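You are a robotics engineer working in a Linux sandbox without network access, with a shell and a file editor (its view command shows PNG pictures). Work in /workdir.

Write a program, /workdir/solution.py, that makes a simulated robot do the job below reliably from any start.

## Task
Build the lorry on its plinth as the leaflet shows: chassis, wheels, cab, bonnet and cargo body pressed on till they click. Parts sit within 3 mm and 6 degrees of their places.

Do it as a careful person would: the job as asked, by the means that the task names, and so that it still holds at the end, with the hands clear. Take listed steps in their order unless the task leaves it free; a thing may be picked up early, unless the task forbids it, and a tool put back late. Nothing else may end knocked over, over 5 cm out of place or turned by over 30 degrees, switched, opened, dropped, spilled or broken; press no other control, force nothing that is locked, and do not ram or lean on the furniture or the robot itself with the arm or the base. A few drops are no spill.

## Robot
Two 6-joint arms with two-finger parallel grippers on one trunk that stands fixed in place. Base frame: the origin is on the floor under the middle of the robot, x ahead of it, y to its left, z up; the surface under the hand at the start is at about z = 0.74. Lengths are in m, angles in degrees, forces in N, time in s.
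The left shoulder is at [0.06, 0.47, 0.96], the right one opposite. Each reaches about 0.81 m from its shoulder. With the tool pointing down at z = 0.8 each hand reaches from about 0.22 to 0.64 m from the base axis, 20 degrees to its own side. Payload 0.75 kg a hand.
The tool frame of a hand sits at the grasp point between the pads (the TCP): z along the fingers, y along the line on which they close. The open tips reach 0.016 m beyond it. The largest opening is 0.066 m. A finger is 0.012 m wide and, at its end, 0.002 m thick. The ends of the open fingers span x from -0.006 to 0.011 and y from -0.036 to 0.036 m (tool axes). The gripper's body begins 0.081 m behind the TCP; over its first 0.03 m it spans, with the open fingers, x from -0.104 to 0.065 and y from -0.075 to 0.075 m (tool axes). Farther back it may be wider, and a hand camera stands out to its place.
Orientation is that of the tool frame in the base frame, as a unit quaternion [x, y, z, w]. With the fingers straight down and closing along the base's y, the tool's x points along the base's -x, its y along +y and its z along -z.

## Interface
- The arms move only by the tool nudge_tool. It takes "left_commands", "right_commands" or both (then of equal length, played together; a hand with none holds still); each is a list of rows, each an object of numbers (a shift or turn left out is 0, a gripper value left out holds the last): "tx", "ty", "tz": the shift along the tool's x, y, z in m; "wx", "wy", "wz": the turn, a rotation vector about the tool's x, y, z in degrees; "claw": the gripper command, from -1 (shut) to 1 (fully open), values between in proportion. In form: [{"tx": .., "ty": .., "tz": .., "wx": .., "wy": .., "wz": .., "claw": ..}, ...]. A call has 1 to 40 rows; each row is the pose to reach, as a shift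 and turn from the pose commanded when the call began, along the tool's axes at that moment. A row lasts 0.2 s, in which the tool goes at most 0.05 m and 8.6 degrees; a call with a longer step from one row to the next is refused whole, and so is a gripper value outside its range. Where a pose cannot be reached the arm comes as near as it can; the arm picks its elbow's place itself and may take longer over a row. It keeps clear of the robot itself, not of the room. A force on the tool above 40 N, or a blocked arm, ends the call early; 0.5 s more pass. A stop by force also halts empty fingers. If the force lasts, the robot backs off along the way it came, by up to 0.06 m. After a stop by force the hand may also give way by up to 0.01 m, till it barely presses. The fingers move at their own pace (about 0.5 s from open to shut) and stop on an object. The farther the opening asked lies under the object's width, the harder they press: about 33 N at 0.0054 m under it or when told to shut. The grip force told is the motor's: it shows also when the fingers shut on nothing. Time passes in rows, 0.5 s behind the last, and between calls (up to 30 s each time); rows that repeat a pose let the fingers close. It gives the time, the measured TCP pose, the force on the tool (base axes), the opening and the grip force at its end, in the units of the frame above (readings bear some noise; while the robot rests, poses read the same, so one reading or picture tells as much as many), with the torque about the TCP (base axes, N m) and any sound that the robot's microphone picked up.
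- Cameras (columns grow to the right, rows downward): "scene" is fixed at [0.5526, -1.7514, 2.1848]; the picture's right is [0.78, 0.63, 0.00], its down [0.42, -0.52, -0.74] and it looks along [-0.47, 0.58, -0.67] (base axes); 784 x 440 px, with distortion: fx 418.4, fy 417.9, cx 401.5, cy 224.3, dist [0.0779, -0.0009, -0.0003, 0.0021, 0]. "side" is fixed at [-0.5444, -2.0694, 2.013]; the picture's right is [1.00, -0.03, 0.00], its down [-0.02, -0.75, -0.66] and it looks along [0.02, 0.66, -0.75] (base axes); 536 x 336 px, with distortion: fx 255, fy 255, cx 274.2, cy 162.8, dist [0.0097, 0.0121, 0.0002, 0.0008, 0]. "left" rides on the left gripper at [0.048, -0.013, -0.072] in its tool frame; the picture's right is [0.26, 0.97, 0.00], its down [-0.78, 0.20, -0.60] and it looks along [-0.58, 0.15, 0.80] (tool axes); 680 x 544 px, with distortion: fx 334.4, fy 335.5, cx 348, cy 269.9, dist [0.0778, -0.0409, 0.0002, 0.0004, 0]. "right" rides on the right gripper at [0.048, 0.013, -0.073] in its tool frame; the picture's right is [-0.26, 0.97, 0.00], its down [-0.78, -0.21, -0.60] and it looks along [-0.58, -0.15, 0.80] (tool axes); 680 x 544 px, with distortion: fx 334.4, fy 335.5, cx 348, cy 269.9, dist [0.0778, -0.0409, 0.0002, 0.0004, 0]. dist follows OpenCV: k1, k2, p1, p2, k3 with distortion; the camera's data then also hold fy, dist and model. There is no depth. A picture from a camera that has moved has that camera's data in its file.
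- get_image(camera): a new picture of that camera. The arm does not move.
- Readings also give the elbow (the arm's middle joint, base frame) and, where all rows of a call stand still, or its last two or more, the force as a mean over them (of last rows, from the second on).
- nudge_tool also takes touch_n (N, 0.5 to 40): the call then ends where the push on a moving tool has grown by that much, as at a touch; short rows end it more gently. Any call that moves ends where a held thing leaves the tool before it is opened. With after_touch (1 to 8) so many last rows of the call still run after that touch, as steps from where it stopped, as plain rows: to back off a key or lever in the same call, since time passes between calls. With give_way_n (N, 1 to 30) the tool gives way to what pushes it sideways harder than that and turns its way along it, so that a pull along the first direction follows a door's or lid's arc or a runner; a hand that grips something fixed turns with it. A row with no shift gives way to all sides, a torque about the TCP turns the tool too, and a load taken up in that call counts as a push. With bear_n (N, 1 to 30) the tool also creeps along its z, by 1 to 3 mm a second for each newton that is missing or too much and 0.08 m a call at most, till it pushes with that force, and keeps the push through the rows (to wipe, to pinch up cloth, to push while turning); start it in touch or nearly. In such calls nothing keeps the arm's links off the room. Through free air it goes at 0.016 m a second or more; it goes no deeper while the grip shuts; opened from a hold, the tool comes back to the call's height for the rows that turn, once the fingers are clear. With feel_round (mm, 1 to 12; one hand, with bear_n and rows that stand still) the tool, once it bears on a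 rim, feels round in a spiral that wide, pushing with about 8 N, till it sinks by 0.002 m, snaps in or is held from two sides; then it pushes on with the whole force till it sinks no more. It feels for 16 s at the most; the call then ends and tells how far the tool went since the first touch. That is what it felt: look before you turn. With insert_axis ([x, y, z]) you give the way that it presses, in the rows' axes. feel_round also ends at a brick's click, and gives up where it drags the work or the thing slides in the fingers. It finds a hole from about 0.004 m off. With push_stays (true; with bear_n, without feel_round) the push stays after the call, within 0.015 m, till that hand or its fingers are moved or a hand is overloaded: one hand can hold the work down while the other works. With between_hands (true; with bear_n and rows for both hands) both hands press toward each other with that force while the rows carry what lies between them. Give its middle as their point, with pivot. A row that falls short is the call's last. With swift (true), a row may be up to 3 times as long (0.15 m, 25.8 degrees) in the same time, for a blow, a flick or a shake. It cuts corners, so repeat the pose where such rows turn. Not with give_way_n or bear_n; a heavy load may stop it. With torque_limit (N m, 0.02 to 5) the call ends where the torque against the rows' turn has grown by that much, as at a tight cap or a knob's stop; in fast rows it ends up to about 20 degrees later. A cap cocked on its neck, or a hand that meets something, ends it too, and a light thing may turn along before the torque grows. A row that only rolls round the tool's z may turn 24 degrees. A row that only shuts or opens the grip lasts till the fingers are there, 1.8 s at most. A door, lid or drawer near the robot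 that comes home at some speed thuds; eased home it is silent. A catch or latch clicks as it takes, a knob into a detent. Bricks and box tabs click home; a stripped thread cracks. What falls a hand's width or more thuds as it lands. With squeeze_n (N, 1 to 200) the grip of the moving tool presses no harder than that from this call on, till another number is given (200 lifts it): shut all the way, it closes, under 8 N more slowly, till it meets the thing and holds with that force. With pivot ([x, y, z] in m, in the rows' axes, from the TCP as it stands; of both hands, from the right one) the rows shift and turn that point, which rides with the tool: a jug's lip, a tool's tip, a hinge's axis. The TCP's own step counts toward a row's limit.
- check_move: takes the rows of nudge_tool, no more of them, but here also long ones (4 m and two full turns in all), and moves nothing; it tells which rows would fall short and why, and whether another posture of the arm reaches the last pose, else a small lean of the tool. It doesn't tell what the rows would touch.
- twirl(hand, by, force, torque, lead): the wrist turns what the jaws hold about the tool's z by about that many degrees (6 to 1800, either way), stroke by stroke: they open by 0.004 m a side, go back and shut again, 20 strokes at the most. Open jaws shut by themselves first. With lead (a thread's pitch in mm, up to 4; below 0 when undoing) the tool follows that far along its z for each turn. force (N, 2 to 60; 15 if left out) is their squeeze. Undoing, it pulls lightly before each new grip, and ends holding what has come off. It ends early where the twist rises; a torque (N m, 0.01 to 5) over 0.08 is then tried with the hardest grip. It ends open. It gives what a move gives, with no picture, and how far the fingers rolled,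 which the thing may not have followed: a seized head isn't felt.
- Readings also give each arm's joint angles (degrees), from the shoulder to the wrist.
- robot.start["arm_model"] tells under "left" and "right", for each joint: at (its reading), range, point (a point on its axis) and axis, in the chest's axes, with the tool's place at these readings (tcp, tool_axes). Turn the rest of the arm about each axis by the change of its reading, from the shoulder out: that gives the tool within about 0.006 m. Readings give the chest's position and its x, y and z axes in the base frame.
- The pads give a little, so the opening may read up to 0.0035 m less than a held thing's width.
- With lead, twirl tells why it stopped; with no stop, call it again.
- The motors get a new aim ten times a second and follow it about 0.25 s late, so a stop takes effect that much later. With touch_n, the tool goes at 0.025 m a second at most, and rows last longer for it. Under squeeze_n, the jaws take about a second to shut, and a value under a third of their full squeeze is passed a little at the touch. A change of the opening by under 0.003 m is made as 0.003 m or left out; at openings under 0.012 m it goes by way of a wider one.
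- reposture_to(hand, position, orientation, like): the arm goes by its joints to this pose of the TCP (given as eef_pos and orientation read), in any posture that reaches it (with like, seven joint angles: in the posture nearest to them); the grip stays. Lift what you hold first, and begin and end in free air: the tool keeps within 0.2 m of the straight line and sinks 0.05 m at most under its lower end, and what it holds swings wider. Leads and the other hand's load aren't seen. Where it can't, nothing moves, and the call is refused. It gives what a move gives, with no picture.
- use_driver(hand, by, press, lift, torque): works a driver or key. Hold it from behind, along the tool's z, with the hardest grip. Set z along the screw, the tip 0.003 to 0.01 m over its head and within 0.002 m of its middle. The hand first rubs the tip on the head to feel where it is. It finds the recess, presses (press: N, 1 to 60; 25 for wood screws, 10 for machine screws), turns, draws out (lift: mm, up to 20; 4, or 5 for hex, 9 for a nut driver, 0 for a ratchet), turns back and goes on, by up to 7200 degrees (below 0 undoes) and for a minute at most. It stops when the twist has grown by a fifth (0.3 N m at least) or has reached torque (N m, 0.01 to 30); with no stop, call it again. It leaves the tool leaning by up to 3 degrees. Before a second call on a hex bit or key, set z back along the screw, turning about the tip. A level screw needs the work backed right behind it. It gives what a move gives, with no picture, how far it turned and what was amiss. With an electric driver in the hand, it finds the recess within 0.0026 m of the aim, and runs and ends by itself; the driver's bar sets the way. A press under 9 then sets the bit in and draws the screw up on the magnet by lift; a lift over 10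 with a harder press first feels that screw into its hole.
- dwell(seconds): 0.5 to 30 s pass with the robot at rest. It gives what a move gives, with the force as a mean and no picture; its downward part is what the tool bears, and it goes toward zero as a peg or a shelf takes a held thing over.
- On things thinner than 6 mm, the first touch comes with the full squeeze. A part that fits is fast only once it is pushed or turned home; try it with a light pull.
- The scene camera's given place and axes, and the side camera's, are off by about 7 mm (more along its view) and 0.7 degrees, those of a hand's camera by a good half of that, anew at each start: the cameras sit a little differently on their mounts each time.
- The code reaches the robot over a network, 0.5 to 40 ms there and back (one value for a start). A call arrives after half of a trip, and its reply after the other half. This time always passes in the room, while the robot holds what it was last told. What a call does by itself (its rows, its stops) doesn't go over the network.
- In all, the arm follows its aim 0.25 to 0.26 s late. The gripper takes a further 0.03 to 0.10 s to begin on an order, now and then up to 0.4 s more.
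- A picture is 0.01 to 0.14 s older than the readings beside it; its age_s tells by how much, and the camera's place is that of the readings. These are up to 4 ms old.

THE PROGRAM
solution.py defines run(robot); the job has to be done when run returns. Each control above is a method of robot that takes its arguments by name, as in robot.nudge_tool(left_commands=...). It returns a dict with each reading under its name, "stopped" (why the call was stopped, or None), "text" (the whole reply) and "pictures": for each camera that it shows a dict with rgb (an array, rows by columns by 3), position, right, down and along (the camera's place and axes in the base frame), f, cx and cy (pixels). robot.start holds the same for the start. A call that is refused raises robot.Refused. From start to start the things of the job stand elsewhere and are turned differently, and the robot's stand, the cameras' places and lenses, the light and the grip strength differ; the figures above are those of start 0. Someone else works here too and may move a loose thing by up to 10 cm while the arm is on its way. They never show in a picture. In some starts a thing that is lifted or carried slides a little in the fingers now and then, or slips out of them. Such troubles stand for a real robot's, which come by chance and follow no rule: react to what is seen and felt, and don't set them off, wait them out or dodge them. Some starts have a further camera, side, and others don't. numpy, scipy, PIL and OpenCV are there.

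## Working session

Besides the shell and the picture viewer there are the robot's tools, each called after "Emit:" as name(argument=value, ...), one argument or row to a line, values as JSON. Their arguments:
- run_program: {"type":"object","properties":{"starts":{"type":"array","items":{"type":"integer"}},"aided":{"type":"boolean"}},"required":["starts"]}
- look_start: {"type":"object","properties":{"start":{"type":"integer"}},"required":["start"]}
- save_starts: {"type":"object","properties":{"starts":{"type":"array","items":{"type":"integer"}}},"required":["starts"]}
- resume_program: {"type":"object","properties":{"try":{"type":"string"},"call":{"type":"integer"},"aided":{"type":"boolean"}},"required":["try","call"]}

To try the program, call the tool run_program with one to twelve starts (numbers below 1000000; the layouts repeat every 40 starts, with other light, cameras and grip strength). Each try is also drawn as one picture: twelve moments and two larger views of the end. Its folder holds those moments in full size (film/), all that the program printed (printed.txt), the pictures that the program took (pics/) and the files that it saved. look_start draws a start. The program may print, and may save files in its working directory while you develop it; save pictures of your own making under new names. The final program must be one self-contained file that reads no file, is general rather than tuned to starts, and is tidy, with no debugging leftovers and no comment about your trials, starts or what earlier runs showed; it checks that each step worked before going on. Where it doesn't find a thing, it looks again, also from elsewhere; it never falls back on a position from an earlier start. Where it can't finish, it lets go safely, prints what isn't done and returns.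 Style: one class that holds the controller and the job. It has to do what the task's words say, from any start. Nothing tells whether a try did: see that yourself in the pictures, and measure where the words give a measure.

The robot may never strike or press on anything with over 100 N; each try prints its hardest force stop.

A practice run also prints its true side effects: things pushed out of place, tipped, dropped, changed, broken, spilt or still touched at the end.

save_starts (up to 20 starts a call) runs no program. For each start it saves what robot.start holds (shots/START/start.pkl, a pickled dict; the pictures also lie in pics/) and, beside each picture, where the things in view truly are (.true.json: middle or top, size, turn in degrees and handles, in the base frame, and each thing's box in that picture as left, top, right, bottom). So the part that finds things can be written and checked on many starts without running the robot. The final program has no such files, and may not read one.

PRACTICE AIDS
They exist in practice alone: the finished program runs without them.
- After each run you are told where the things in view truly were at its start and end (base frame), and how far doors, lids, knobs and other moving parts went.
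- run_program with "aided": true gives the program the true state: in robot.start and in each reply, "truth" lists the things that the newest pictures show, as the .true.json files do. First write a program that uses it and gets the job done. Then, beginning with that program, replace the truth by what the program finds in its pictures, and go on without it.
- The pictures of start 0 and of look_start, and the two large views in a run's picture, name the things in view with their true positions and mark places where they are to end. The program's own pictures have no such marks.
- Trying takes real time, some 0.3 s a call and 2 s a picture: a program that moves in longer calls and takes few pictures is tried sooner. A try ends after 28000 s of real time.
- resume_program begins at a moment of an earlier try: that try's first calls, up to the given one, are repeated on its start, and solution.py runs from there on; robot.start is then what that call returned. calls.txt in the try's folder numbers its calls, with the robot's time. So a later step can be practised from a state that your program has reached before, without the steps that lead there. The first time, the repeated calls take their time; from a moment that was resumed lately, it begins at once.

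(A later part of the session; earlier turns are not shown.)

```bash
cd /workdir; cat src/h_plan.py src/e_state.py
```

```text
    # ------------------------------------------------------------ choosing grasps

    def grasps(self, kind):
        """All tool poses, in a part's axes, that pinch it and touch it nowhere else."""
        form, rows = self.forms[kind], []
        for point, axis, width, cost in PINCHES[kind]:
            turns = about(axis, np.arange(0, 360, 7.5)) @ np.array([np.cross(axis, -Z), axis, -Z]).T
            turns = np.concatenate([turns, turns @ turn(Z, 180)])
            tools, width = pose(np.array(point) / 1000 - turns @ PINCH_POINT, turns), width / 1000
            for opening, back in ((width + 0.002, 0), (width + 0.009, 0), (width + 0.009, 0.012), (width + 0.009, 0.025)):
                points, radii = self.hand_balls(min(opening, FULL_OPENING))
                tools = tools[clearance([(form, np.eye(4))], tools, points - Z * back, radii / 2, 0.001) > 0]
            rows += [(T, width, cost) for T in tools]
        tools, widths, costs = map(np.array, zip(*rows))
        spins = np.arange(0, 360, 15 if kind in ROUND else 180 if kind in REVERSIBLE else 360)
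        return Record(tools=tools, widths=widths, costs=costs, twins=pose(rotation=about(Z, spins)))

    def awkwardness(self, arm, tools, lift):
        """A cost for each of many grasping poses, from the joints' limits, the tool's slant and the table."""
        costs = np.full(tools.shape[:-2], np.inf)
        wrist = tools[..., :3, 3] - tools[..., :3, 2] * HAND - [0.06, 0.47 * arm.side, 0.96]
        above = (tools[..., 2, 2] < 0.2) & (np.linalg.norm(wrist, axis=-1) < UPPER_ARM + FOREARM)
        above[above] = tools[above][:, 2, 3] + (tools[above][:, 2, :3] @ self.hand_corners.T).min(-1) > TABLE
        tools = tools[above]
        q = joints_for(arm.side, np.stack([tools, pose(lift) @ tools, tools @ pose(-Z * HOVER)])) - np.degrees(arm.calibration[:6])
        margins = np.minimum(q - JOINT_LOW, JOINT_HIGH - q).min(0)
        strain = (np.exp(-np.maximum(margins, 0) / [8, 8, 18, 15, 10, 10]) * [1, 1, 2, 1, 1.5, 1]).sum(-1)
        costs[above] = np.where(margins.min(-1) > 0, strain + 2 * (1 + tools[:, 2, 2]), np.inf)
        return costs

    def ratings(self, arm, body, T, lift, play):
        """For each grasp of a part posed at T: its cost, and the like-looking turn of the part that it needs."""
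        grasps, items = body.form.grasps, self.obstacles([body])
        tools = T @ grasps.twins @ grasps.tools[:, None]
        costs, checked = self.awkwardness(arm, tools, lift), np.zeros(tools.shape[:2], bool)
        rows = np.arange(len(costs))
        for _ in range(6):
            twin = costs.argmin(1)
            due = np.isfinite(costs[rows, twin]) & ~checked[rows, twin]
            for width in set(grasps.widths[due]):
                k = np.flatnonzero(due & (grasps.widths == width))
                at = tools[k, twin[k]]
                way = np.stack([at, pose(lift / 3) @ at] + [at @ pose(-Z * back) for back in (0.015, 0.03, HOVER)], 1)
                gaps = self.room(arm, self.joints(arm, way.reshape(-1, 4, 4)), opening_for(width, play), items, 0.006)
                gaps = gaps.reshape(len(k), -1).min(1)
                costs[k, twin[k]] += np.where(gaps > 0, 3 * (1 - gaps / 0.006) ** 2, np.inf)
                checked[k, twin[k]] = True
        costs[~checked] = np.inf
        return Record(costs=costs.min(1), twins=grasps.twins[costs.argmin(1)])

    def best_grasp(self, body, starts, ends):
        """The cheapest grasp of either arm, given both arms' ratings at the start and at the end."""
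        grasps = body.form.grasps
        totals = np.array([start.costs + end.costs + grasps.costs + body.shunned for start, end in zip(starts, ends)])
        a, k = np.unravel_index(totals.argmin(), totals.shape)
        return Record(cost=totals[a, k], arm=self.arms[a], tool=grasps.tools[k], width=grasps.widths[k],
                      start=starts[a].twins[k], end=ends[a].twins[k], stop=None)

    def both_ratings(self, body, T, lift, play):
        return [self.ratings(arm, body, T, lift, play) for arm in self.arms]

    def free_spots(self, body):
        """A few level places, well within an arm's reach, with room to set a part down."""
        grid, radius = pixel_grid((0.28, -0.56), (0.6, 0.6), 0.02), body.form.size / 2
        levels = np.array([self.ground(grid + way * radius * 0.8) for way in unit(pixel_grid((-1, -1), (2, 2), 1))])
        points = np.c_[grid, levels[0] + 0.017]
        others = [(other.form, self.where(other)) for other in self.parts if other.found and other is not body]
        stands = [(self.forms[arm.name + ' stands'], mat.T) for arm, mat in zip(self.arms, self.mats)]
        gaps = clearance(others + stands, pose(points), np.zeros((1, 3)), radius, 0.05)
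        inside = np.abs(grid[:, 0] - self.table[1][0, 3]) < 0.17 - radius
        good = (np.ptp(levels, axis=0) == 0) & (levels[0] < TABLE + 0.01) & (gaps > 0.004) & inside
        spots = []
        for arm in self.arms:
            worth = np.where(good, gaps - 0.25 * np.abs(np.hypot(grid[:, 0] - 0.06, grid[:, 1] - 0.47 * arm.side) - 0.4), -np.inf)
            worth[grid[:, 1] * arm.side < 0] = -np.inf
            while np.isfinite(worth.max()) and len(spots) < 4 + 4 * (arm is self.right):
                spots.append(points[worth.argmax()] - Z * 0.017)
                worth[np.linalg.norm(grid - spots[-1][:2], axis=1) < 0.06] = -np.inf
        return spots

    def stops(self, body):
        """Poses in which a part can be set down on the table."""
        form, poses = body.form, []
        for R, height in form.rests:
            turns = about(Z, np.arange(0, 360, 360 if body.kind in ROUND and abs(R[2, 2]) > 0.9 else 15)) @ R
            poses += [T for spot in self.free_spots(body) for T in pose(spot + Z * height, turns) @ pose(-centre(form))]
        if not poses:
            raise RuntimeError('no room on the table')
        return np.array(poses)

    def plan(self, body, starts, ends):
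        """The grasp that takes a part to its goal or, where there is none, to a better way of lying on the table."""
        grasps, best = body.form.grasps, self.best_grasp(body, starts, ends)
        if best.cost < REGRASP_COST:
            return best
        stops, tools = self.stops(body), grasps.twins[::1 + 2 * (body.kind in ROUND)] @ grasps.tools[:, None]
        at = [np.array([self.awkwardness(arm, stop @ tools, Z * LIFT).min(1) for stop in stops]) + grasps.costs
              for arm in self.arms]
        first, second = (np.min([(a + rating.costs).min(1) for a, rating in zip(at, both)], 0) for both in (starts, ends))
        detour = 40 - 10 * stops[:, 2, 2]
        totals = first + np.minimum(second, detour)
        for k in np.argsort(totals)[:10]:
            if totals[k] + REGRASP_COST / 2 >= best.cost:
                break
            drops, picks = (self.both_ratings(body, stops[k], Z * LIFT, play) for play in (DROP_PLAY, PICK_PLAY))
            option = self.best_grasp(body, starts, drops)
            option.cost += min(self.best_grasp(body, picks, ends).cost, detour[k]) + REGRASP_COST / 2
            if option.cost < best.cost:
                best, best.stop = option, stops[k]
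        return best

    def fingertip_pose(self, arm, point, normal, carried=(), shift=np.eye(4)):
        """The cost and the pose of the best way to put the shut fingertips to a surface that then moves by a shift."""
        corners = TIP_CORNERS @ np.swapaxes(self.pokes, 1, 2)
        weights = np.exp(((corners @ normal).min(1, keepdims=True) - corners @ normal) / 0.0005)
        tools = pose(point - np.einsum('nk,nki->ni', weights, corners) / weights.sum(1)[:, None], self.pokes)
        costs = np.maximum(*[self.awkwardness(arm, T @ tools, Z * LIFT) for T in (np.eye(4), shift)])
        costs += 1.5 * (1 + tools[:, :3, 2] @ normal)
        order = np.argsort(costs)[:min(np.isfinite(costs).sum(), 300)]
        if not len(order):
            return np.inf, None
        tools, costs = tools[order], costs[order]
        checks = [(pose(normal * 0.004), self.obstacles(), 0.004), (np.eye(4), self.limbs(self.other(arm)), 0.04),
                  (pose(normal * 0.006 + Z * 0.015), self.obstacles(), 0.006),
                  (pose(normal * 0.006 + Z * LIFT), self.obstacles(), 0.006)]
        if carried:
            checks += [(step(gap(np.eye(4), shift) * share), self.obstacles(carried), 0.003) for share in (0.3, 0.6, 1)]
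        for T, items, limit in checks:
            gaps = self.room(arm, self.joints(arm, T @ tools), 0.0, items, limit)
            costs += np.where(gaps > 0.3 * limit, 3 * (1 - gaps / limit) ** 2, np.inf)
        return costs.min(), tools[costs.argmin()]


# ---------------------------------------------------------------- the controller and the job

# How far an arm may be off: its joints' zeros, their sag, its camera's seat, and its joints in the present posture.
CALIBRATION = np.radians([1.5, 1, 1, 2.5, 2, 2.5] + [0.01, 0.5, 0.5, 0.3, 0.3, 0.01] + [0.17] * 3 + [0.4] * 3 + [0.12] * 6)
VIEW_NOISE = np.array([0.0003] * 3 + [0.001] * 3)
# How a part slips in the fingers, a slab slides and a part tumbles: millimetres and degrees.
SLIP, SLIDE, TUMBLE = np.array([[[4, 0.4, 4], [2, 16, 2]], [[10, 10, 0.1], [0.02, 0.02, 3]], [[3, 3, 3], [8, 8, 8]]])
GOOD_FIT = 0.45
WIDE_FIT = ((20, (10, 6, 4)), (9, (3, 2)), (4, (1.4, 1)))
WIDEST_FIT = ((32, (18, 12, 8)),) + WIDE_FIT
FINE_FIT = ((10, (5, 3, 2)), (4, (1.4, 1)))
# Views of the left mat, mirrored for the right one: offset, direction, distance and the wrist's spin.
MAT_VIEWS = [((0, 0, 0), (0.4, 0, -1), 0.44, 0), ((0, 0, 0), (0.3, -0.4, -1), 0.38, 100), ((0, 0.02, 0), (0.35, 0.2, -1), 0.38, -100),
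             ((0.07, 0.05, 0), (0.35, 0, -1), 0.29, 0), ((-0.07, 0.04, 0), (-0.1, 0, -1), 0.29, 0),
             ((0, -0.23, 0), (0.35, -0.55, -1), 0.38, 40)]
LARGE = 0.09
HOVER, LIFT, PICK_PLAY, DROP_PLAY = 0.045, 0.03, 0.005, 0.0
REGRASP_COST, AWKWARD = 7, 5
# Views of one spot: direction, mirrored for the right arm, and the wrist's spin.
SPOT_VIEWS = [((0.35, 0, -1), 0), ((0.2, -0.6, -1), 100), ((-0.1, 0.45, -1), -100)]
CLICK_FORCES, BRACE_FORCES, SQUEEZE = (8, 14, 19, 24, 28, 32, 32), (8, 16, 22, 25), 17
PARK = np.array([0, -22, 118, 0, 80, 0.0])


class LorryBuilder:
    """Finds the parts with the hand cameras, and fits them one by one in the leaflet's order."""

    def __init__(self, robot):
        self.robot = robot
        self.forms = {kind: shape(solids) for kind, solids in kit_solids().items()}
        self.forms.update(blade=shape(finger_solids()[:1]), knuckle=shape(finger_solids()[1:], 0.1),
                          hand=shape(hand_solids(), 9),
                          forearm=shape([box(span(45), span(45), (0, 300), 'finger')], 9))
        for name, side in (('left', 1), ('right', -1)):
            self.forms.update({name + ' mat': shape(mat_solids(side)), name + ' stands': shape(mat_solids(side)[1:], 9)})
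        self.table = shape([box((-205, 450), span(800), (-30, 0), 'wood')], 9), pose((0.34, 0, TABLE))
        self.platform = shape([box((-400, 180), span(600), (600, 840), 'finger')], 9), np.eye(4)
        self.leaflet = shape([prism('y', [(215, 0), (400, 0), (400, 275), (350, 275)], -800, 800, 'cream')], 9), pose((0.34, 0, TABLE))
        self.finger_skin = np.vstack([skin(finger_solids()[:1], 3.5), skin(finger_solids()[1:], 10)])
        self.hand_skin = skin(hand_solids(), 14)
        self.hand_corners = (points := self.hand_balls(0.01)[0])[ConvexHull(points).vertices]
        for kind in PINCHES:
            form = self.forms[kind]
            form.aspects, form.rests, form.grasps = aspects(form), rests(form, kind in ROUND), self.grasps(kind)
        self.covariance = np.diag(np.tile(CALIBRATION, 2) ** 2)
        self.pokes = downward_turns()
        self.bodies, self.mats, self.parts, self.plinth = [], [], [], None
        self.clicks, self.random = 0, np.random.default_rng(0)
        self.arms = self.left, self.right = [
            Record(name=name, side=side, slot=slot, calibration=np.zeros(24), mount=camera_mount(side), command=None,
                   lag=np.array([[-0.15, -1.5, -0.45, -0.1, -0.3, -0.2], [0.15, -0.05, 0.4, 0.1, 0.2, 0.2]]),
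                   q=PARK, parent=None, claw=1.0, held=None, grip=0.0, adrift=True)
            for name, side, slot in (('left', 1, 0), ('right', -1, 24))]
        self.read(robot.start)

    # ------------------------------------------------------------ what is known: arms, cameras and bodies

    def read(self, reply):
        self.reply = reply
        for sound in re.findall(r'heard:.*', reply['text']):
            self.clicks += sound.count('snap') + sound.count('click') - sound.count('pop')
        for arm in self.arms:
            turned = Rotation.from_quat(reply[arm.name + '_orientation']).as_matrix()
            arm.reading = pose(reply[arm.name + '_eef_pos'], turned)
            q = fused(arm.side, arm.reading, np.delete(reply[arm.name + '_joint angles'], 2) - JOINT_ZERO)
            self.fade(arm, np.linalg.norm(q - arm.q))
            arm.q, arm.width, arm.force = q, reply[arm.name + '_gripper_width'], np.array(reply[arm.name + '_force'])

    def fade(self, arm, degrees):
        """Forgets an arm's error in its last posture as it moves away from that."""
        k, kept = arm.slot + np.arange(18, 24), np.exp(-degrees / 60)
        arm.calibration[18:] *= kept
        self.covariance[k] *= kept
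        self.covariance[:, k] *= kept
        self.covariance[k, k] += (1 - kept ** 2) * CALIBRATION[18:] ** 2

    def other(self, arm):
        return self.right if arm is self.left else self.left

    def misreading(self, arm, q):
        zero, sag, _, present = np.degrees(arm.calibration).reshape(4, 6)
        return zero + sag * gravity_load(arm.side, q) + present

    def tool(self, arm, q=None):
        """Where the tool truly is at a reading."""
        q = arm.q if q is None else q
        return forward(arm.side, q + self.misreading(arm, q)).tool

    def joints(self, arm, T):
        """The reading at which the tool truly is at T."""
        q = joints_for(arm.side, T)
        return q - self.misreading(arm, q)

    def add_body(self, kind):
        body = Record(kind=kind, form=self.forms[kind], slot=len(self.covariance), parent=None, T=np.eye(4),
                      found=False, hidden=False, sure=False, fitted=False, clicked=False, score=0.0, seen=0, shunned=0.0, home=None)
        self.covariance = block_diag(self.covariance, np.eye(6))
        self.bodies.append(body)
        return body

    def doubt(self, body, millimetres, degrees):
        """Restarts a body's uncertainty, in its parent's axes."""
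        k = slice(body.slot, body.slot + 6)
        self.covariance[k], self.covariance[:, k] = 0, 0
        self.covariance[k, k] = np.diag(np.r_[np.ones(3) * millimetres / 1000, np.radians(np.ones(3) * degrees)] ** 2)

    def shake(self, body, millimetres, degrees):
        """Adds to a body's uncertainty."""
        k = np.arange(6) + body.slot
        self.covariance[k, k] += np.r_[np.ones(3) * millimetres / 1000, np.radians(np.ones(3) * degrees)] ** 2

    def where(self, thing):
        """The pose of a body, or of an arm's tool."""
        if not hasattr(thing, 'form'):
            return self.tool(thing)
        return thing.T if thing.parent is None else self.where(thing.parent) @ thing.T

    def rides(self, thing, carrier):
        return thing is not None and (thing is carrier or self.rides(thing.parent, carrier))

    def middle(self, body):
        return apply(self.where(body), centre(body.form))

    def attach(self, body, parent):
        """Lets a body ride on an arm, on another body or on nothing from now on."""
        T = self.where(body)
        body.parent, body.T = parent, np.eye(4)
        body.T = inverse(self.where(body)) @ T
        for arm in self.arms:
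            arm.held = body if arm is parent else None if arm.held is body else arm.held

    def items(self, but=()):
        return [(b.form, self.where(b)) for b in self.bodies if b.found and not any(b is other for other in but)]

    def correct(self, change):
        for arm in self.arms:
            arm.calibration += change[arm.slot:arm.slot + 24]
        for body in self.bodies:
            pivot = pose(apply(body.T, centre(body.form)))
            body.T = pivot @ step(change[body.slot:body.slot + 6]) @ inverse(pivot) @ body.T

    # ------------------------------------------------------------ looking

    def look(self, arms):
        """A view from each of the arms, once they are at rest."""
        self.read(self.robot.dwell(seconds=0.5))
        views = list(map(develop, [self.robot.get_image(camera=arm.name)['pictures'][arm.name] for arm in arms]))
        for arm, view in zip(arms, views):
            view.arm, view.q, view.opening, view.other = arm, arm.q, arm.width, self.limbs(self.other(arm))
            view.error, view.noise, view.camera = np.zeros(6), VIEW_NOISE, None
            fingers = np.median(view.tones[-100:-40, np.r_[10:60, -60:-10]], (0, 1))
            view.cast[1:] = (fingers - TONES[PAINTS.index('finger')])[1:]
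        return views

    def camera(self, view):
        if view.camera is not None:
            return view.camera
        return self.tool(view.arm, view.q) @ step(view.error) @ view.arm.mount @ step(view.arm.calibration[12:18])

    def fingers(self, T, opening):
        return [(self.forms[name], T @ pose(Y * flip * opening / 2, np.diag([1, flip, 1])))
                for flip in (1, -1) for name in ('blade', 'knuckle')]

    def scene(self, view, column=0, size=0):
        """All that a view shows, in the camera's axes, and (with size) how it moves there as the state changes."""
        arm, to_camera = view.arm, inverse(self.camera(view))
        tool = inverse(arm.mount @ step(arm.calibration[12:18]))
        items = self.fingers(tool, view.opening) + [(form, to_camera @ T) for form, T in view.other + [self.table]]
        owners = [arm, None, arm] + [None] * (len(items) - 3)
        for body in self.bodies:
            if body.found and not body.hidden:
                items.append((body.form, tool @ body.T if body.parent is arm else to_camera @ self.where(body)))
                owners.append(body)
        if not size:
            return items, owners
        on_hand = np.zeros((6, size))
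        on_hand[:, arm.slot + 12:arm.slot + 18] = -np.eye(6)
        in_room = on_hand - adjoint(to_camera) @ self.arm_rates(arm, view.q, size)
        in_room[:, column:column + 6] = -adjoint(tool)
        rates = []
        for owner, (_, T) in zip(owners, items):
            rates.append(on_hand if self.rides(owner, arm) else in_room)
            while owner is not None and owner is not arm:
                own = np.zeros((6, size))
                if hasattr(owner, 'form'):
                    T = T @ inverse(owner.T)
                    own[:, owner.slot:owner.slot + 6] = adjoint(T @ pose(apply(owner.T, centre(owner.form))))
                else:
                    own = adjoint(to_camera) @ self.arm_rates(owner, owner.q, size)
                rates[-1], owner = rates[-1] + own, owner.parent
        return items, owners, rates

    def arm_rates(self, arm, q, size):
        chain, rates = forward(arm.side, q + self.misreading(arm, q)), np.zeros((6, size))
        twists = np.c_[np.cross(chain.points, chain.axes), chain.axes].T
        rates[:, arm.slot:arm.slot + 24] = np.c_[twists, twists * gravity_load(arm.side, q), np.zeros((6, 6)), twists]
        return rates

    def balance(self, view):
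        """Takes the picture's exposure and colour cast from the surfaces that should show in it."""
        uv = pixel_grid((0, 0), view.size, 16)
        paint = cast(self.scene(view)[0], np.zeros(3), sight(view, uv)).paint
        known = np.isin(paint, [PAINTS.index(name) for name in ('mat', 'slate', 'olive', 'tan')]) & usable(view, uv)
        if known.sum() > 30:
            view.cast = np.median(sample(view.tones, uv[known]) - TONES[paint[known]], 0)

    def edge_terms(self, views, reach, only):
        """For each view and thing in it: its edge points' candidates, and how they move with the state."""
        terms, first = [], len(self.covariance)
        for k, view in enumerate(views):
            items, owners, rates = self.scene(view, first + 6 * k, first + 6 * len(views))
            chosen = [i for i, owner in enumerate(owners) if owner is not None and (only is None or self.rides(owner, only))]
            edges = outline(view, items, chosen, 3.0)
            if len(edges.uv):
                offsets, merits = edge_candidates(view, edges, reach)
                motion = edge_rates(view, edges)
                terms += [Record(owner=owners[i], offsets=offsets[m], merits=merits[m], motion=motion[m], rates=rates[i])
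                          for i, m in ((i, edges.item == i) for i in chosen) if m.any()]
        return terms

    def adjust(self, views, schedule=FINE_FIT, only=None):
        """Fits the arms' calibration and all poses, or only one body's pose, to the edges in the views."""
        first = len(self.covariance)
        prior = block_diag(self.covariance, *[np.diag(view.noise ** 2) for view in views])
        moved = np.concatenate([np.zeros(first)] + [view.error for view in views])
        free = np.arange(len(prior)) if only is None else only.slot + np.arange(6)
        information = np.linalg.inv(prior[np.ix_(free, free)])
        for reach, blurs in schedule:
            for view in views if only is None else ():
                self.balance(view)
            terms, change = self.edge_terms(views, reach, only), np.zeros(len(prior))
            for blur in np.repeat(blurs, 3):
                matrix, pull = information.copy(), -information @ moved[free]
                for term in terms:
                    aim, term.trust = assign(term.offsets, term.merits, term.motion @ (term.rates @ change), blur)
                    weights = term.trust * np.clip(term.trust.mean() * 6 - 1.2, 0.02, 1) / blur ** 2 / (1 + len(aim) / 80)
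                    rates, weighted = term.rates[:, free], term.motion.T * weights
                    matrix += rates.T @ (weighted @ term.motion @ rates)
                    pull += rates.T @ (weighted @ aim)
                change[free] = np.linalg.solve(matrix, pull)
            self.correct(change)
            moved += change
            for view, error in zip(views, moved[first:].reshape(-1, 6)):
                view.error = error.copy()
        if only is None:
            self.covariance = np.linalg.inv(matrix)[:first, :first]
        for body in self.bodies if only is None else [only]:
            trust = np.concatenate([np.zeros(0)] + [term.trust for term in terms if self.rides(term.owner, body)])
            body.seen, body.score = len(trust), trust.sum() / (len(trust) + 1)

    def search(self, body, views):
        """Fits a body from other poses near its own, and keeps one that is clearly better."""
        held = any(body is arm.held for arm in self.arms)
        spread = SLIP if held else TUMBLE if body.kind in PINCHES else SLIDE
        pivot, start = pose(PINCH_POINT if held else apply(body.T, centre(body.form))), body.T
        best = 1.15 * body.score ** 2 * body.seen, start
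        self.doubt(body, *spread)
        for shift, angles in self.random.normal(size=(10, 2, 3)) * spread:
            body.T = pivot @ step(np.r_[shift / 1000, np.radians(angles)]) @ inverse(pivot) @ start
            self.adjust(views, WIDE_FIT, only=body)
            best = max(best, (body.score ** 2 * body.seen, body.T), key=lambda fit: fit[0])
            if body.score > GOOD_FIT + 0.05 and best[1] is body.T:
                break
        body.T = best[1]
        self.doubt(body, *spread / 3)

    def observe(self, arms, schedule=FINE_FIT, suspects=()):
        """Fits all to a view from each of the arms; suspects that fit badly are tried in other poses."""
        views = self.look(arms)
        for view in views:
            view.noise = VIEW_NOISE / 5
            self.fade(view.arm, 1)
        self.adjust(views, schedule)
        for body in suspects:
            if body.score < GOOD_FIT and body.seen > 40:
                self.search(body, views)
                self.adjust(views)
        for view in views:
            view.camera = self.camera(view)
        return views
```

```bash
cd /workdir; cat dev/harness.py dev/t_job.py dev/sm.sh dev/lg.sh; ls runs | tail -12; ls runs/017_start7 | head -20
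```

```text
import pickle, time, traceback
np.set_printoptions(precision=1, suppress=True, linewidth=200)
LIMIT = 7
class Logged:
    def __init__(s, robot, log): s.robot, s.log, s.start, s.Refused, s.n, s.t, s.calls, s.pictures, s.truth, s.last = robot, log, robot.start, robot.Refused, 0, 0, [], {}, {}, []
    def __getattr__(s, name):
        def call(**k):
            r = getattr(s.robot, name)(**k); s.n += 1
            if r.get('truth'): s.last = r['truth'] if isinstance(r['truth'], list) else next((v for v in r['truth'].values() if isinstance(v, list)), [])
            if name == 'get_image':
                s.pictures[k['camera']] = r['pictures'][k['camera']]
                if 'heard' in r['text']: s.log('  #%d image %s' % (s.n, r['text']))
                return r
            s.t = r.get('time', s.t)
            hands = [h for h in ('left', 'right') if h + '_commands' in k or k.get('hand') == h]
            s.calls.append((s.n, name, k, {a: b for a, b in r.items() if a not in ('pictures', 'truth')}))
            if name == 'dwell' and 'heard' not in r['text']: return r
            if name == 'nudge_tool' and max(len(k.get(h + '_commands', [])) for h in hands) == 1 and 'heard' not in r['text'] and not r['stopped']: return r
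            extra = [l for l in r['text'].splitlines() if not l.startswith(('time', 'left', 'right', 'chest'))]
            s.log('  #%d %s %s %s' % (s.n, name[:6], ' '.join('%s n%d %s F%s w%.1f g%.0f' % (h[0], len(k.get(h + '_commands', [])),
                  np.array([k[h + '_commands'][-1][a] * 1e3 for a in ('tx', 'ty', 'tz')]) if h + '_commands' in k else '', np.array(r[h + '_force']), r[h + '_gripper_width'] * 1e3, r[h + '_grip_force']) for h in hands),
                  {a: b for a, b in k.items() if a not in ('left_commands', 'right_commands', 'position', 'orientation', 'like', 'hand')} or '') + ' | '.join(extra))
            return r
        return call
class Dev(LorryBuilder):
    def __init__(s, robot):
        s.file = open('log.txt', 'w'); s.k = 0; s.tag = 'survey'; s.store = open('views.pkl', 'wb'); s.servo = open('servo.pkl', 'wb')
        super().__init__(Logged(robot, s.write))
    def write(s, text): s.file.write(text + '\n'); s.file.flush()
    def note(s, text, v=None):
        s.write('%5.0f %s: %s %s' % (s.robot.t, s.tag, text, '' if v is None else '%s %s' % (v[:3] * 1e3, np.degrees(v[3:]))))
        if text.startswith(('before', 'crept', 'result')) and s.robot.last:
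            out = []
            for b in (s.parts[int(s.tag.split()[0])], s.plinth):
                c = [x for x in s.robot.last if 'centre' in x and b.kind[:4].replace('tank', 'fuel') in x['name'].replace('cab roof', 'roof').replace('cab', 'cab ')]
                if c:
                    x = min(c, key=lambda x: np.linalg.norm(x['centre'] - s.middle(b))); out.append(((s.middle(b) - x['centre']) * 1e3, x.get('tilt')))
            if len(out) == 2: s.write('        truth: est-true rel. plinth %s tilt %s (plinth %s)' % (out[0][0] - out[1][0], out[0][1], out[1][0]))
    def setback(s, e):
        s.setbacks = getattr(s, 'setbacks', 0) + 1
        s.note('SETBACK %r' % e); s.write(''.join(traceback.format_tb(e.__traceback__)[-4:]) if type(e) is not RuntimeError else '    at ' + '>'.join(f.name for f in traceback.extract_tb(e.__traceback__)))
        if s.setbacks >= LIMIT: raise SystemError('too many setbacks')
    def judge(s, body, fits, margin):
        super().judge(body, fits, margin)
        s.note('judge %s found %s sure %s at %s up %s | ' % (body.kind, body.found, body.sure, s.middle(body) * 1e3, np.round(body.T[2, :3] * 10)) + ' '.join('%.0f(c%.0f s%.2f n%d)' % (f.rating, f.colours, f.score, f.seen) for f in fits))
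    def shove(s, slab, goal):
        s.note('shove ' + slab.kind, gap(slab.T, goal)); super().shove(slab, goal); s.note('shoved', gap(goal, slab.T))
    def snapshot(s):
        return dict(bodies=[(b.kind, b.T.copy(), b.found, None if b.parent is None else getattr(b.parent, 'name', None) or [x is b.parent for x in s.bodies].index(True)) for b in s.bodies],
                    cal=[a.calibration.copy() for a in s.arms], reply={k: v for k, v in s.reply.items() if k != 'pictures'}, cov=np.float32(s.covariance.diagonal()))
    def trace(s, left, aside, load, keenness, stuck): s.traced.append((left * 1e3, np.linalg.norm(aside) * 1e3, load, keenness, stuck, *aside * 1e3))
    def creep(s, *a):
        s.traced = []
        try: super().creep(*a)
        finally:
            t = np.array(s.traced); pickle.dump((s.tag, s.robot.n, t), s.servo); s.servo.flush(); e = max(1, len(t) // 14)
            s.write('  creep r%.0f n%d (left/aside/load) ' % (a[-1] * 1e3, len(t)) + ' '.join('%.1f/%.1f/%.0f' % tuple(r[:3]) for r in t[::-1][::e][::-1]))
    def search(s, body, views):
        score, T = body.score, body.T; super().search(body, views); s.note('search %s from %.2f' % (body.kind, score), gap(T, body.T))
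    def look(s, arms):
        views = super().look(arms)
        for view in views:
            s.k += 1; view.k = s.k; pic = dict(s.robot.pictures[view.arm.name]); pic['rgb'] = s.robot.n
            pickle.dump((view.arm.name, pic, s.snapshot(), s.tag), s.store); s.store.flush()
        return views
    def observe(s, arms, *a, **k):
        tools, held, plinth = [s.tool(arm) for arm in arms], arms[0].held, s.plinth.T; T = held and held.T
        views = super().observe(arms, *a, **k)
        for view in views:
            items, owners = s.scene(view); im = np.ascontiguousarray((255 * np.clip(view.rgb / 255, 0, 1) ** 0.75).astype(np.uint8)[..., ::-1])
            e = outline(view, items, [i for i, o in enumerate(owners) if o is not None], 4.0)
            for (u, v), i in zip(e.uv, e.item): im[int(v + .5), int(u + .5)] = (0, 255, 255) if owners[i] is held else (255, 0, 255)
            cv2.putText(im, '%d %s' % (view.k, s.tag), (5, 535), 0, 0.7, (0, 255, 0), 2); cv2.imwrite('ov%03d.jpg' % view.k, im, [1, 85])
        mm = np.array([1e3] * 3 + [57.3] * 3)
        s.write('  look %s tool %s plinth %s ' % ([v.k for v in views], gap(tools[0], s.tool(arms[0]))[:3] * 1e3, (gap(plinth, s.plinth.T) * mm)[[0, 1, 5]])
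                + ('hand %s ' % (gap(T @ inverse(T), held.T @ inverse(T)) * mm) if held else '') + ' '.join('%s:%.2f/%d' % (b.kind[:4], b.score, b.seen) for b in s.bodies if b.found and b.seen > 40 and (not b.fitted or b.score < 0.45)))
        return views
    def finish(s):
        pickle.dump(s.robot.calls, open('calls.pkl', 'wb'))
def run(robot):
    b = Dev(robot)
    try:
        b.build()
    except Exception:
        b.write(traceback.format_exc()); print(traceback.format_exc()[-300:])
    b.finish()
#!/bin/sh
# sm.sh run start : one line per step
grep -v '^  #\|^  look\|^  creep\|truth:\|^    at' /workdir/runs/$1_start$2/log.txt | grep -v 'survey: judge' | awk '
/: plan /{ if (out) print out; out=$1" "$2" "$3" "substr($5,1,1) $6 ($8=="True"?" RG":""); next}
/: before/{out=out" b"; next} /: crept/{out=out" c"; next} /: search/{out=out" S("substr($5,1,4)")"; next}
/: result/{s=$0; sub(/.*result /,"",s); gsub(/  */," ",s); sub(/ score/,"",s); sub(/click /,"",s); out=out" OK"s; next}
/SETBACK/{s=$0; sub(/.*Error/,"",s); out=out" !!"substr(s,1,60); next}
/: judge/{out=out" J"$7; next} /: shove /{out=out" shove"; next} /: station|: shoved/{next}
{out=out" | "substr($0,1,80)} END{print out}' | cut -c1-${3:-200}
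#!/bin/sh
# lg.sh run start : notes only
grep -v '^  #\|^  look' runs/$1_start$2/log.txt | grep -v 'survey: judge' | sed 's/  */ /g' | cut -c1-${3:-150}
015_start5
016_start17
016_start28
016_start5
017_start1
017_start13
017_start2
017_start20
017_start24
017_start3
017_start5
017_start7
calls.pkl
calls.txt
film
film.png
log.txt
ov013.jpg
ov014.jpg
ov015.jpg
ov016.jpg
ov017.jpg
ov018.jpg
ov019.jpg
ov020.jpg
ov021.jpg
ov022.jpg
ov023.jpg
ov024.jpg
ov025.jpg
ov026.jpg
ov027.jpg
```

```bash
cd /workdir; sh dev/sm.sh 017 7 230
```

```text
99 0 chassis: l0.3 b c OK[0.3 0.1 0.7] 0.66 True 
214 1 wheel: l1.1 S(whee) b c S(whee) c S(whee) OK[0.1 1.7 0.8] 0.47 True 
397 2 wheel: l0.5 b c c OK[0.2 1.1 0.1] 0.59 True 
576 3 wheel: r1.4 b c c OK[0.9 1.7 0.3] 0.51 True 
726 4 wheel: r1.5 S(whee) b c c S(whee) b c c b S(whee) c !!('no way to press')  S(plin)
1090 4 wheel: r1.3 S(whee) S(whee) b S(whee) c c b c c b c S(whee) c !!('the wheel does not go down')  S(whee)
1419 4 wheel: r1.4 b c c OK[0.3 1.4 0.1] 0.68 True 
1609 5 radiator: l0.5 b c OK[0.5 0.3 0.3] 0.59 False 
1674 6 engine: l0.9 S(engi) S(engi) b S(engi) c OK[0.2 0.5 1.3] 0.51 False 
1749 7 cab: l0.2 b c OK[0.3 0.5 0.2] 0.61 True 
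1822 8 bonnet: l0.3 b c c OK[ 0.1 -0.1 0.1] 0.60 True 
2000 9 steering: l1.5 S(stee) S(stee) b S(stee) c S(stee) OK[0.4 0. 1. ] 0.37 False 
2086 10 seat: l8.2 RG
2136 10 seat: l4.5 b c S(seat) c OK[ 0.7 -0.3 2.3] 0.49 False 
2278 11 seat: l4.5 b S(seat) c S(seat) c OK[ 0.3 -0.3 0.8] 0.49 False 
2407 12 windscreen: r1.0 b c c b c OK[ 0.4 -0.5 0.6] 0.69 False  JTrue
2592 13 roof: r5.4 b c OK[ 0.6 -0.5 0.4] 0.71 False 
2669 14 tank: l3.6 S(tank) b c c OK[0.3 0. 0.9] 0.51 False 
2759 15 cargo: l0.8 b c c b c c b c c !!('the cargo does not go down')  S(carg) S(carg)
3204 15 cargo: l0.4 b c c b c c b c c !!('the cargo does not go down') 
3618 15 cargo: l1.1 b c c b c c b c c !!('the cargo does not go down') 
4071 15 cargo: l1.8 b c c b c c b c c !!('the cargo does not go down') 
4530 15 cargo: l1.2 b c c b c c b c c !!('the cargo does not go down')  | Traceback (most recent call last): |   File "solution.py", line 1926, in persist |     action() |     ~~~~~~^^ |   File "solution.py", line 1944, in <lambda
```

```bash
cd /workdir; awk '/ 15 cargo: plan/{n++} n==1' runs/017_start7/log.txt | cut -c1-260 | head -70
```

```text
 2759 15 cargo: plan left 0.8 regrasp False [ 0.4 48.2 41.5] [  0. 165.   0.]
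  #2702 nudge_ r n24 [   4.1  366.5 -292.8] F[-0.2 -0.1  0.1] w65.9 g0 
  #2703 nudge_ l n2 [0. 0. 0.] F[-1.7  1.9 -0.7] w28.1 g0 
  #2704 nudge_ l n17 [ 107.4 -128.1   44.9] F[-0.4  0.6 -0.7] w28.1 g0 
  look [299] tool [-0.8 -0.5 -1.2] plinth [-0.  -0.1  0. ] righ:0.57/117 plin:0.42/1132 whee:0.41/473 carg:0.61/442 drum:0.23/88
  #2707 nudge_ l n4 [ 1.2 -0.6 24.6] F[ 0.5 -0.8 -0.3] w28.1 g0 
  look [300] tool [-0.3  0.1  0.1] plinth [-0. -0. -0.] righ:0.61/118 plin:0.37/911 chas:0.41/696 whee:0.37/411 carg:0.60/326 drum:0.22/101
  #2710 nudge_ l n4 [ 1.6 -0.7 19.2] F[ 0.5 -0.5 -0.4] w28.1 g0 
  #2711 nudge_ l n3 [ 0.1 -0.   0.3] F[-1.2  2.6 -0.3] w28.1 g0 
  look [301] tool [-0.1 -0.2 -0.1] plinth [-0. -0. -0.] righ:0.56/118 plin:0.32/682 chas:0.38/481 whee:0.30/227 carg:0.61/329 drum:0.15/99
  #2714 nudge_ l n2 [0. 0. 0.] F[ 1.4 -3.9  1.7] w3.1 g29 
  #2715 nudge_ l n5 [ -9.8   1.7 -29. ] F[ 1.5 -3.5 -1.4] w3.1 g28 
  #2716 nudge_ l n20 [-170.8  172.1   17.4] F[ 0.3 -0.4 -0.4] w3.1 g30 
  look [302] tool [ 0.3 -0.1  0.1] plinth [-0.  0. -0.] hand [-0.1  0.1  0.9  0.2  0.9 -0.3] left:0.60/223 carg:0.49/230
  #2719 nudge_ r n2 [0. 0. 0.] F[ 0.4  0.6 -0.4] w65.9 g0 
  #2720 nudge_ r n20 [-183.6  443.   143.2] F[-1.6 -1.3 -0.1] w65.9 g0 
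  look [303, 304] tool [ 0.1 -0.4 -0.4] plinth [-0.2  0.4  0. ] hand [-0.  -0.1 -0.1 -0.4 -0.8  0.3] left:0.57/317 righ:0.70/116 plin:0.57/946 tank:0.33/66 carg:0.58/997 drum:0.28/43
  #2724 nudge_ l n3 [ 2.5 -0.3  8.8] F[-2.8  2.2 -1.2] w3.1 g29 
  #2725 nudge_ l n3 [-0.1  0.1  0.1] F[-2.3  0.9 -1.2] w3.1 g29 
  look [305, 306] tool [-0.1 -0.1  0.2] plinth [ 0.1 -0.1 -0. ] hand [ 0.  -0.  -0.1 -0.1  0.   0. ] left:0.55/348 righ:0.71/116 plin:0.54/931 tank:0.31/73 carg:0.57/991 drum:0.27/44
 2802 15 cargo: before [-0.7  1.  11.9] [ 0.1  0.2 -0. ]
        truth: est-true rel. plinth [ 0.6  0.  -0.6] tilt 0 (plinth [ 2.1 -3.4  0.6])
  creep r0 n30 (left/aside/load) 10.2/0.3/-0 8.5/0.6/-1 8.3/0.4/0 7.8/0.5/1 7.5/0.5/1 6.9/0.4/1 6.6/0.5/1 6.4/0.2/1 5.5/0.6/2 5.5/0.6/3 5.3/0.8/5 5.1/0.8/5 5.1/0.8/3 5.1/0.9/4 5.0/0.9/4
  look [307, 308] tool [-0.1 -0.  -0.3] plinth [ 0.2 -0.1 -0.1] hand [-0.1  0.2 -0.2  0.6  0.2 -0. ] left:0.55/362 righ:0.71/117 plin:0.55/923 tank:0.36/95 carg:0.58/996 drum:0.28/42
 2826 15 cargo: crept [0.3 0.5 8.1] [-0.8  0.1  0.1]
        truth: est-true rel. plinth [ 0.5 -0.2 -0.4] tilt 1 (plinth [ 2.3 -3.5  0.6])
  creep r2 n105 (left/aside/load) 5.9/0.8/2 6.0/0.8/-1 5.7/1.0/0 5.1/1.4/5 4.6/1.3/2 4.7/1.0/3 4.9/1.0/3 4.5/1.4/4 4.2/1.2/1 4.9/1.1/4 5.3/1.4/3 4.7/2.2/3 4.3/2.2/2 4.3/2.2/2 4.3/2.2/2
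  look [309, 310] tool [-0.2 -0.4 -0.5] plinth [-0.2 -0.1  0. ] hand [-0.4  0.2 -0.2  0.9  0.8  0.1] left:0.54/368 righ:0.71/122 plin:0.53/934 tank:0.33/117 carg:0.58/975
 2906 15 cargo: crept [0.8 0.9 8.2] [-2.1  0.1  0.6]
        truth: est-true rel. plinth [ 0.1 -0.2 -0.3] tilt 3 (plinth [ 2.2 -3.6  0.6])
  #2870 nudge_ l n4 [-2.3  0.1 -6.8] F[ 2.7 -2.2 -1.8] w3.1 g29 
  look [311, 312] tool [0.3 0.1 0.4] plinth [-0.   0.1  0. ] hand [ 0.1 -0.2  0.7 -0.8 -0.1  0.2] left:0.56/362 righ:0.71/122 plin:0.54/909 tank:0.32/115 carg:0.58/985
  #2874 nudge_ l n3 [-0.  -2.2 -0.3] F[-0.1 -0.2 -2.5] w3.1 g29 
  #2875 nudge_ l n3 [-0.2  0.1 -0.1] F[ 2.  -2.5 -0.7] w3.1 g29 
  #2876 nudge_ l n3 [-0.1 -0.1 -0.2] F[ 1.8 -1.7 -0.2] w3.1 g29 
  look [313, 314] tool [-0.1  0.1  0.1] plinth [-0.  0.  0.] hand [-0.  -0.   0.1 -0.1  0.  -0. ] left:0.55/355 righ:0.71/122 plin:0.55/860 tank:0.34/74 carg:0.58/1001
 2915 15 cargo: before [-0.1  0.3 11. ] [ 0.2  0.  -0.2]
        truth: est-true rel. plinth [ 0.1 -0.6 -0.5] tilt 1 (plinth [ 2.1 -3.4  0.6])
  creep r0 n24 (left/aside/load) 9.0/0.3/0 6.5/0.7/1 5.9/0.9/1 6.4/1.4/0 5.8/0.9/0 5.7/0.9/2 5.6/0.9/1 5.6/0.7/0 5.5/0.7/1 5.4/0.5/1 5.1/0.7/2 5.1/0.6/2 5.0/0.6/2 4.9/0.7/2 4.9/0.7/3 4.8/0.7/4 4.7/0.7/2 4.8/0.7/1 4.8/0.7/1 4.8/0.7/1 4.9/0.7/1 4.9/0.5/0 5.0/0.5
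  look [315, 316] tool [ 0.1  0.1 -0.3] plinth [ 0.1 -0.1 -0. ] hand [-0.1  0.2 -0.5  0.5  0.  -0. ] left:0.55/368 righ:0.72/122 plin:0.55/852 tank:0.36/85 carg:0.59/997
 2935 15 cargo: crept [-0.1  0.3  8.2] [-1.   0.1  0.2]
        truth: est-true rel. plinth [ 0.1 -0.2 -0.4] tilt 1 (plinth [ 2.2 -3.4  0.6])
  creep r2 n86 (left/aside/load) 6.3/0.3/2 6.0/0.5/3 5.0/0.9/4 4.9/0.9/4 4.6/1.0/4 5.1/1.0/5 5.0/0.7/2 4.9/0.8/1 5.3/0.4/2 5.9/1.2/3 4.9/1.7/4 4.7/1.7/5 4.6/1.1/2 4.9/0.7/1 5.4/0.7/1
  look [317, 318] tool [-0.  -0.3 -0.3] plinth [ 0. -0.  0.] hand [-0.1  0.1  0.   0.4  0.7 -0. ] left:0.55/369 righ:0.71/123 plin:0.55/857 tank:0.35/81 carg:0.59/989
 3001 15 cargo: crept [-0.4  0.1  8.2] [-1.8  0.1  0.4]
        truth: est-true rel. plinth [ 0.8 -0.  -0.3] tilt 2 (plinth [ 2.2 -3.4  0.6])
  #2996 nudge_ l n4 [-2.3  0.3 -6.5] F[ 3.3 -1.8 -1. ] w3.1 g29 
  look [319, 320] tool [-0.1  0.5  0. ] plinth [-0.  0. -0.] hand [ 0.1 -0.3  0.4 -0.8 -0.2  0.1] left:0.56/364 righ:0.71/123 plin:0.55/875 tank:0.33/85 carg:0.59/993
  #3000 nudge_ l n3 [-0.5 -1.4  1. ] F[ 1.3 -1.6 -0.5] w3.1 g29 
  #3001 nudge_ l n3 [-0.  -0.3  0. ] F[ 0.8 -1.2 -1.2] w3.1 g30 
  look [321, 322] tool [0.1 0.  0.1] plinth [-0.  0.  0.] hand [-0.  -0.   0.1 -0.1  0.  -0. ] left:0.55/351 righ:0.71/123 plin:0.54/864 tank:0.34/79 carg:0.59/1003
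 3009 15 cargo: before [ 0.4 -0.  11.6] [-0.1  0.1 -0.1]
        truth: est-true rel. plinth [ 0.6 -0.9 -1. ] tilt 0 (plinth [ 2.2 -3.4  0.6])
  creep r0 n36 (left/aside/load) 9.3/0.4/1 8.6/0.9/-0 8.1/0.9/0 7.4/0.6/0 5.5/0.3/3 5.5/0.5/2 5.4/0.4/3 5.4/0.2/4 5.3/0.0/4 5.1/0.1/2 4.9/0.3/5 4.9/0.4/5 4.7/0.5/4 4.7/0.5/3 4.7/0.4/4 4.5/0.4/3 4.6/0.2/5 4.6/0.1/3
  look [323, 324] tool [-0.1 -0.1 -0.3] plinth [ 0.1 -0.2 -0.1] hand [ 0.2  0.1 -0.5  0.5 -0.  -0.3] left:0.55/361 righ:0.71/123 plin:0.56/904 tank:0.37/83 carg:0.58/996
 3037 15 cargo: crept [ 0.2 -0.6  8.2] [-1.2  0.1  0.1]
        truth: est-true rel. plinth [ 0.4 -0.  -0.4] tilt 1 (plinth [ 2.3 -3.6  0.6])
  creep r2 n133 (left/aside/load) 5.3/0.4/3 5.8/0.4/0 5.2/0.5/4 4.9/0.6/2 5.6/0.9/2 6.0/1.2/-0 4.8/1.5/3 5.4/1.0/3 5.5/1.1/1 5.0/2.1/4 5.7/1.5/1 6.1/1.1/-0 5.6/2.1/-0 4.8/2.8/2 5.3/2.8/1
  look [325, 326] tool [ 0.  -0.3 -0.5] plinth [-0.1  0.2  0. ] hand [-0.1  0.   0.1  0.2  0.3 -0.1] left:0.56/363 righ:0.72/123 plin:0.54/891 tank:0.35/105 carg:0.59/984
 3138 15 cargo: crept [0.3 1.7 8.3] [-1.2  0.1  0.7]
        truth: est-true rel. plinth [ 0.6 -0.7 -0.2] tilt 1 (plinth [ 2.2 -3.4  0.6])
  #3180 nudge_ l n4 [-2.3  0.2 -6.6] F[ 1.8 -2.2 -1. ] w3.1 g29 
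  look [327, 328] tool [-0.2 -0.1  0.1] plinth [-0.1  0.   0. ] hand [-0.  -0.2  0.3 -0.8 -0.   0.2] left:0.56/355 righ:0.71/123 plin:0.55/884 tank:0.34/97 carg:0.58/985
 3141 15 cargo: SETBACK RuntimeError('the cargo does not go down') 
    at persist><lambda>>fit>insert>lower
  #3185 nudge_ l n10 [ -1.6   2.9 -43.5] F[-0.8  1.2 -2.1] w3.1 g29 
  #3187 nudge_ r n10 [ -0.4   3.1 -44.6] F[-2.8 -1.2 -0.9] w65.9 g0 
  #3188 nudge_ r n18 [ 316.2  -48.8 -339.8] F[0.9 0.  0.6] w65.9 g0 
  #3189 nudge_ l n26 [ 163.3  331.4 -176.6] F[ 0.2 -0.8 -0.7] w3.1 g30 
  #3190 nudge_ l n24 [-124.4 -211.1  230.3] F[ 0.8 -0.9 -0.6] w3.1 g29 
```

```bash
cd /workdir; cat dev/ov.py; python3 dev/ov.py runs/017_start7 305 306 307 308; ls runs/006_start3 runs/006_start3/pics | head -50
```

```text
import sys, cv2, numpy as np
# ov.py folder k1 k2 ... -> /tmp/ov.png
f=sys.argv[1]; ims=[cv2.imread(f'/workdir/runs/{f}/ov{int(k):03d}.jpg') for k in sys.argv[2:]]
while len(ims)%2 and len(ims)>1: ims.append(ims[0]*0)
cv2.imwrite('/tmp/ov.png', np.vstack([np.hstack(ims[i:i+2]) for i in range(0,len(ims),2)]))
runs/006_start3:
calls.txt
film
film.png
log.pkl
pics
printed.txt
solution.py

runs/006_start3/pics:
000_left.json
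000_left.png
000_right.json
000_right.png
000_scene.json
000_scene.png
000_side.json
000_side.png
004_left.json
004_left.png
006_left.json
006_left.png
009_left.json
009_left.png
011_left.json
011_left.png
013_left.json
013_left.png
016_left.json
016_left.png
018_left.json
018_left.png
020_left.json
020_left.png
022_left.json
022_left.png
025_left.json
025_left.png
027_left.json
027_left.png
030_left.json
030_left.png
035_right.json
035_right.png
037_right.json
037_right.png
040_right.json
040_right.png
042_right.json
042_right.png[ WARN:0@0.028] global loadsave.cpp:275 findDecoder imread_('/workdir/runs/runs/017_start7/ov305.jpg'): can't open/read file: check file path/integrity
[ WARN:0@0.028] global loadsave.cpp:275 findDecoder imread_('/workdir/runs/runs/017_start7/ov306.jpg'): can't open/read file: check file path/integrity
[ WARN:0@0.028] global loadsave.cpp:275 findDecoder imread_('/workdir/runs/runs/017_start7/ov307.jpg'): can't open/read file: check file path/integrity
[ WARN:0@0.028] global loadsave.cpp:275 findDecoder imread_('/workdir/runs/runs/017_start7/ov308.jpg'): can't open/read file: check file path/integrity
Traceback (most recent call last):
  File "/workdir/dev/ov.py", line 5, in <module>
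    cv2.imwrite('/tmp/ov.png', np.vstack([np.hstack(ims[i:i+2]) for i in range(0,len(ims),2)]))
    ~~~~~~~~~~~^^^^^^^^^^^^^^^^^^^^^^^^^^^^^^^^^^^^^^^^^^^^^^^^^^^^^^^^^^^^^^^^^^^^^^^^^^^^^^^^
cv2.error: OpenCV(4.12.0) :-1: error: (-5:Bad argument) in function 'imwrite'
> Overload resolution failed:
>  - img data type = object is not supported
>  - Expected Ptr<cv::UMat> for argument 'img'
```

View /tmp/ov.png

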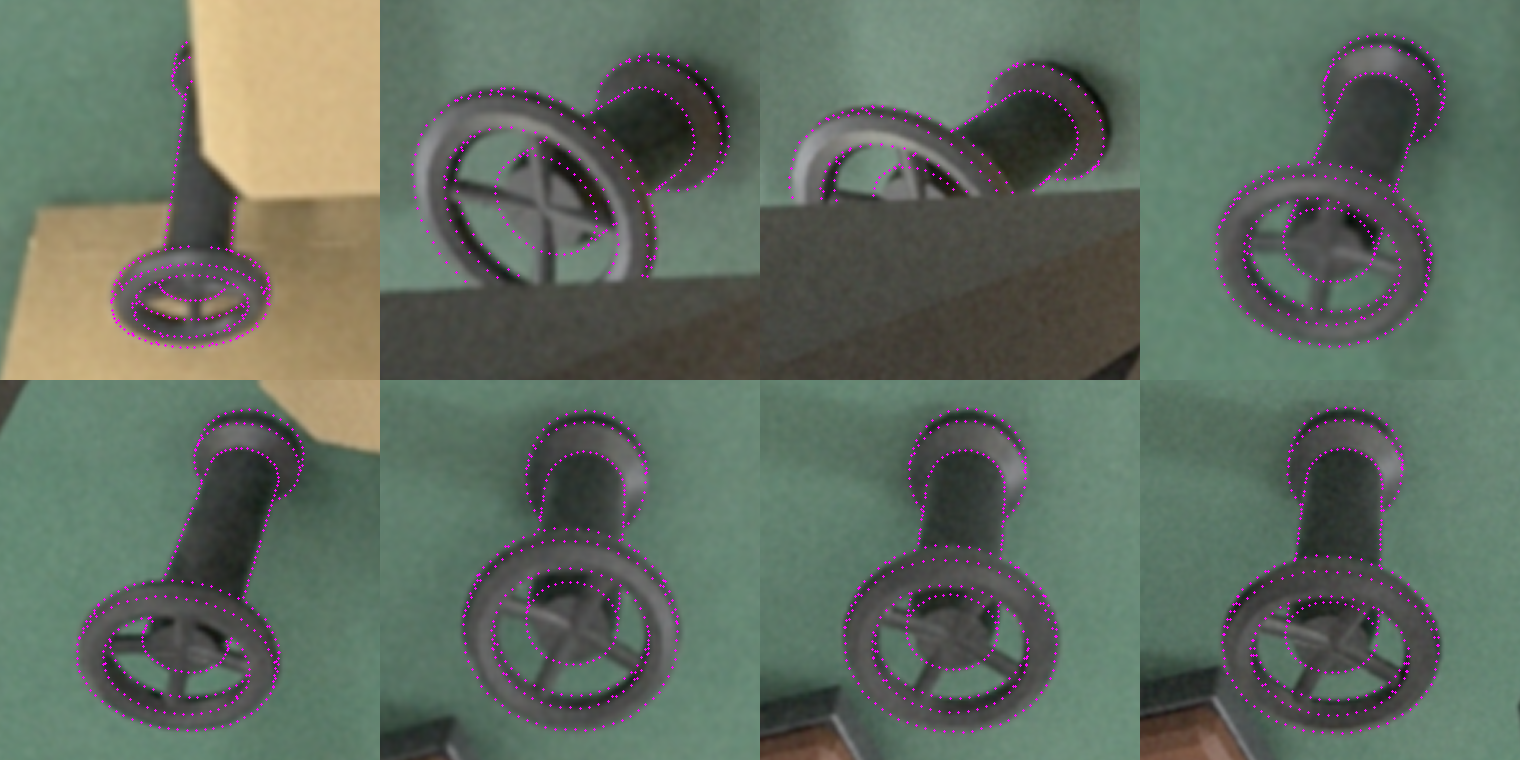

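```bash
cd /workdir; python3 dev/ov.py 017_start7 305 306 307 308
```

```text
(no output)
```

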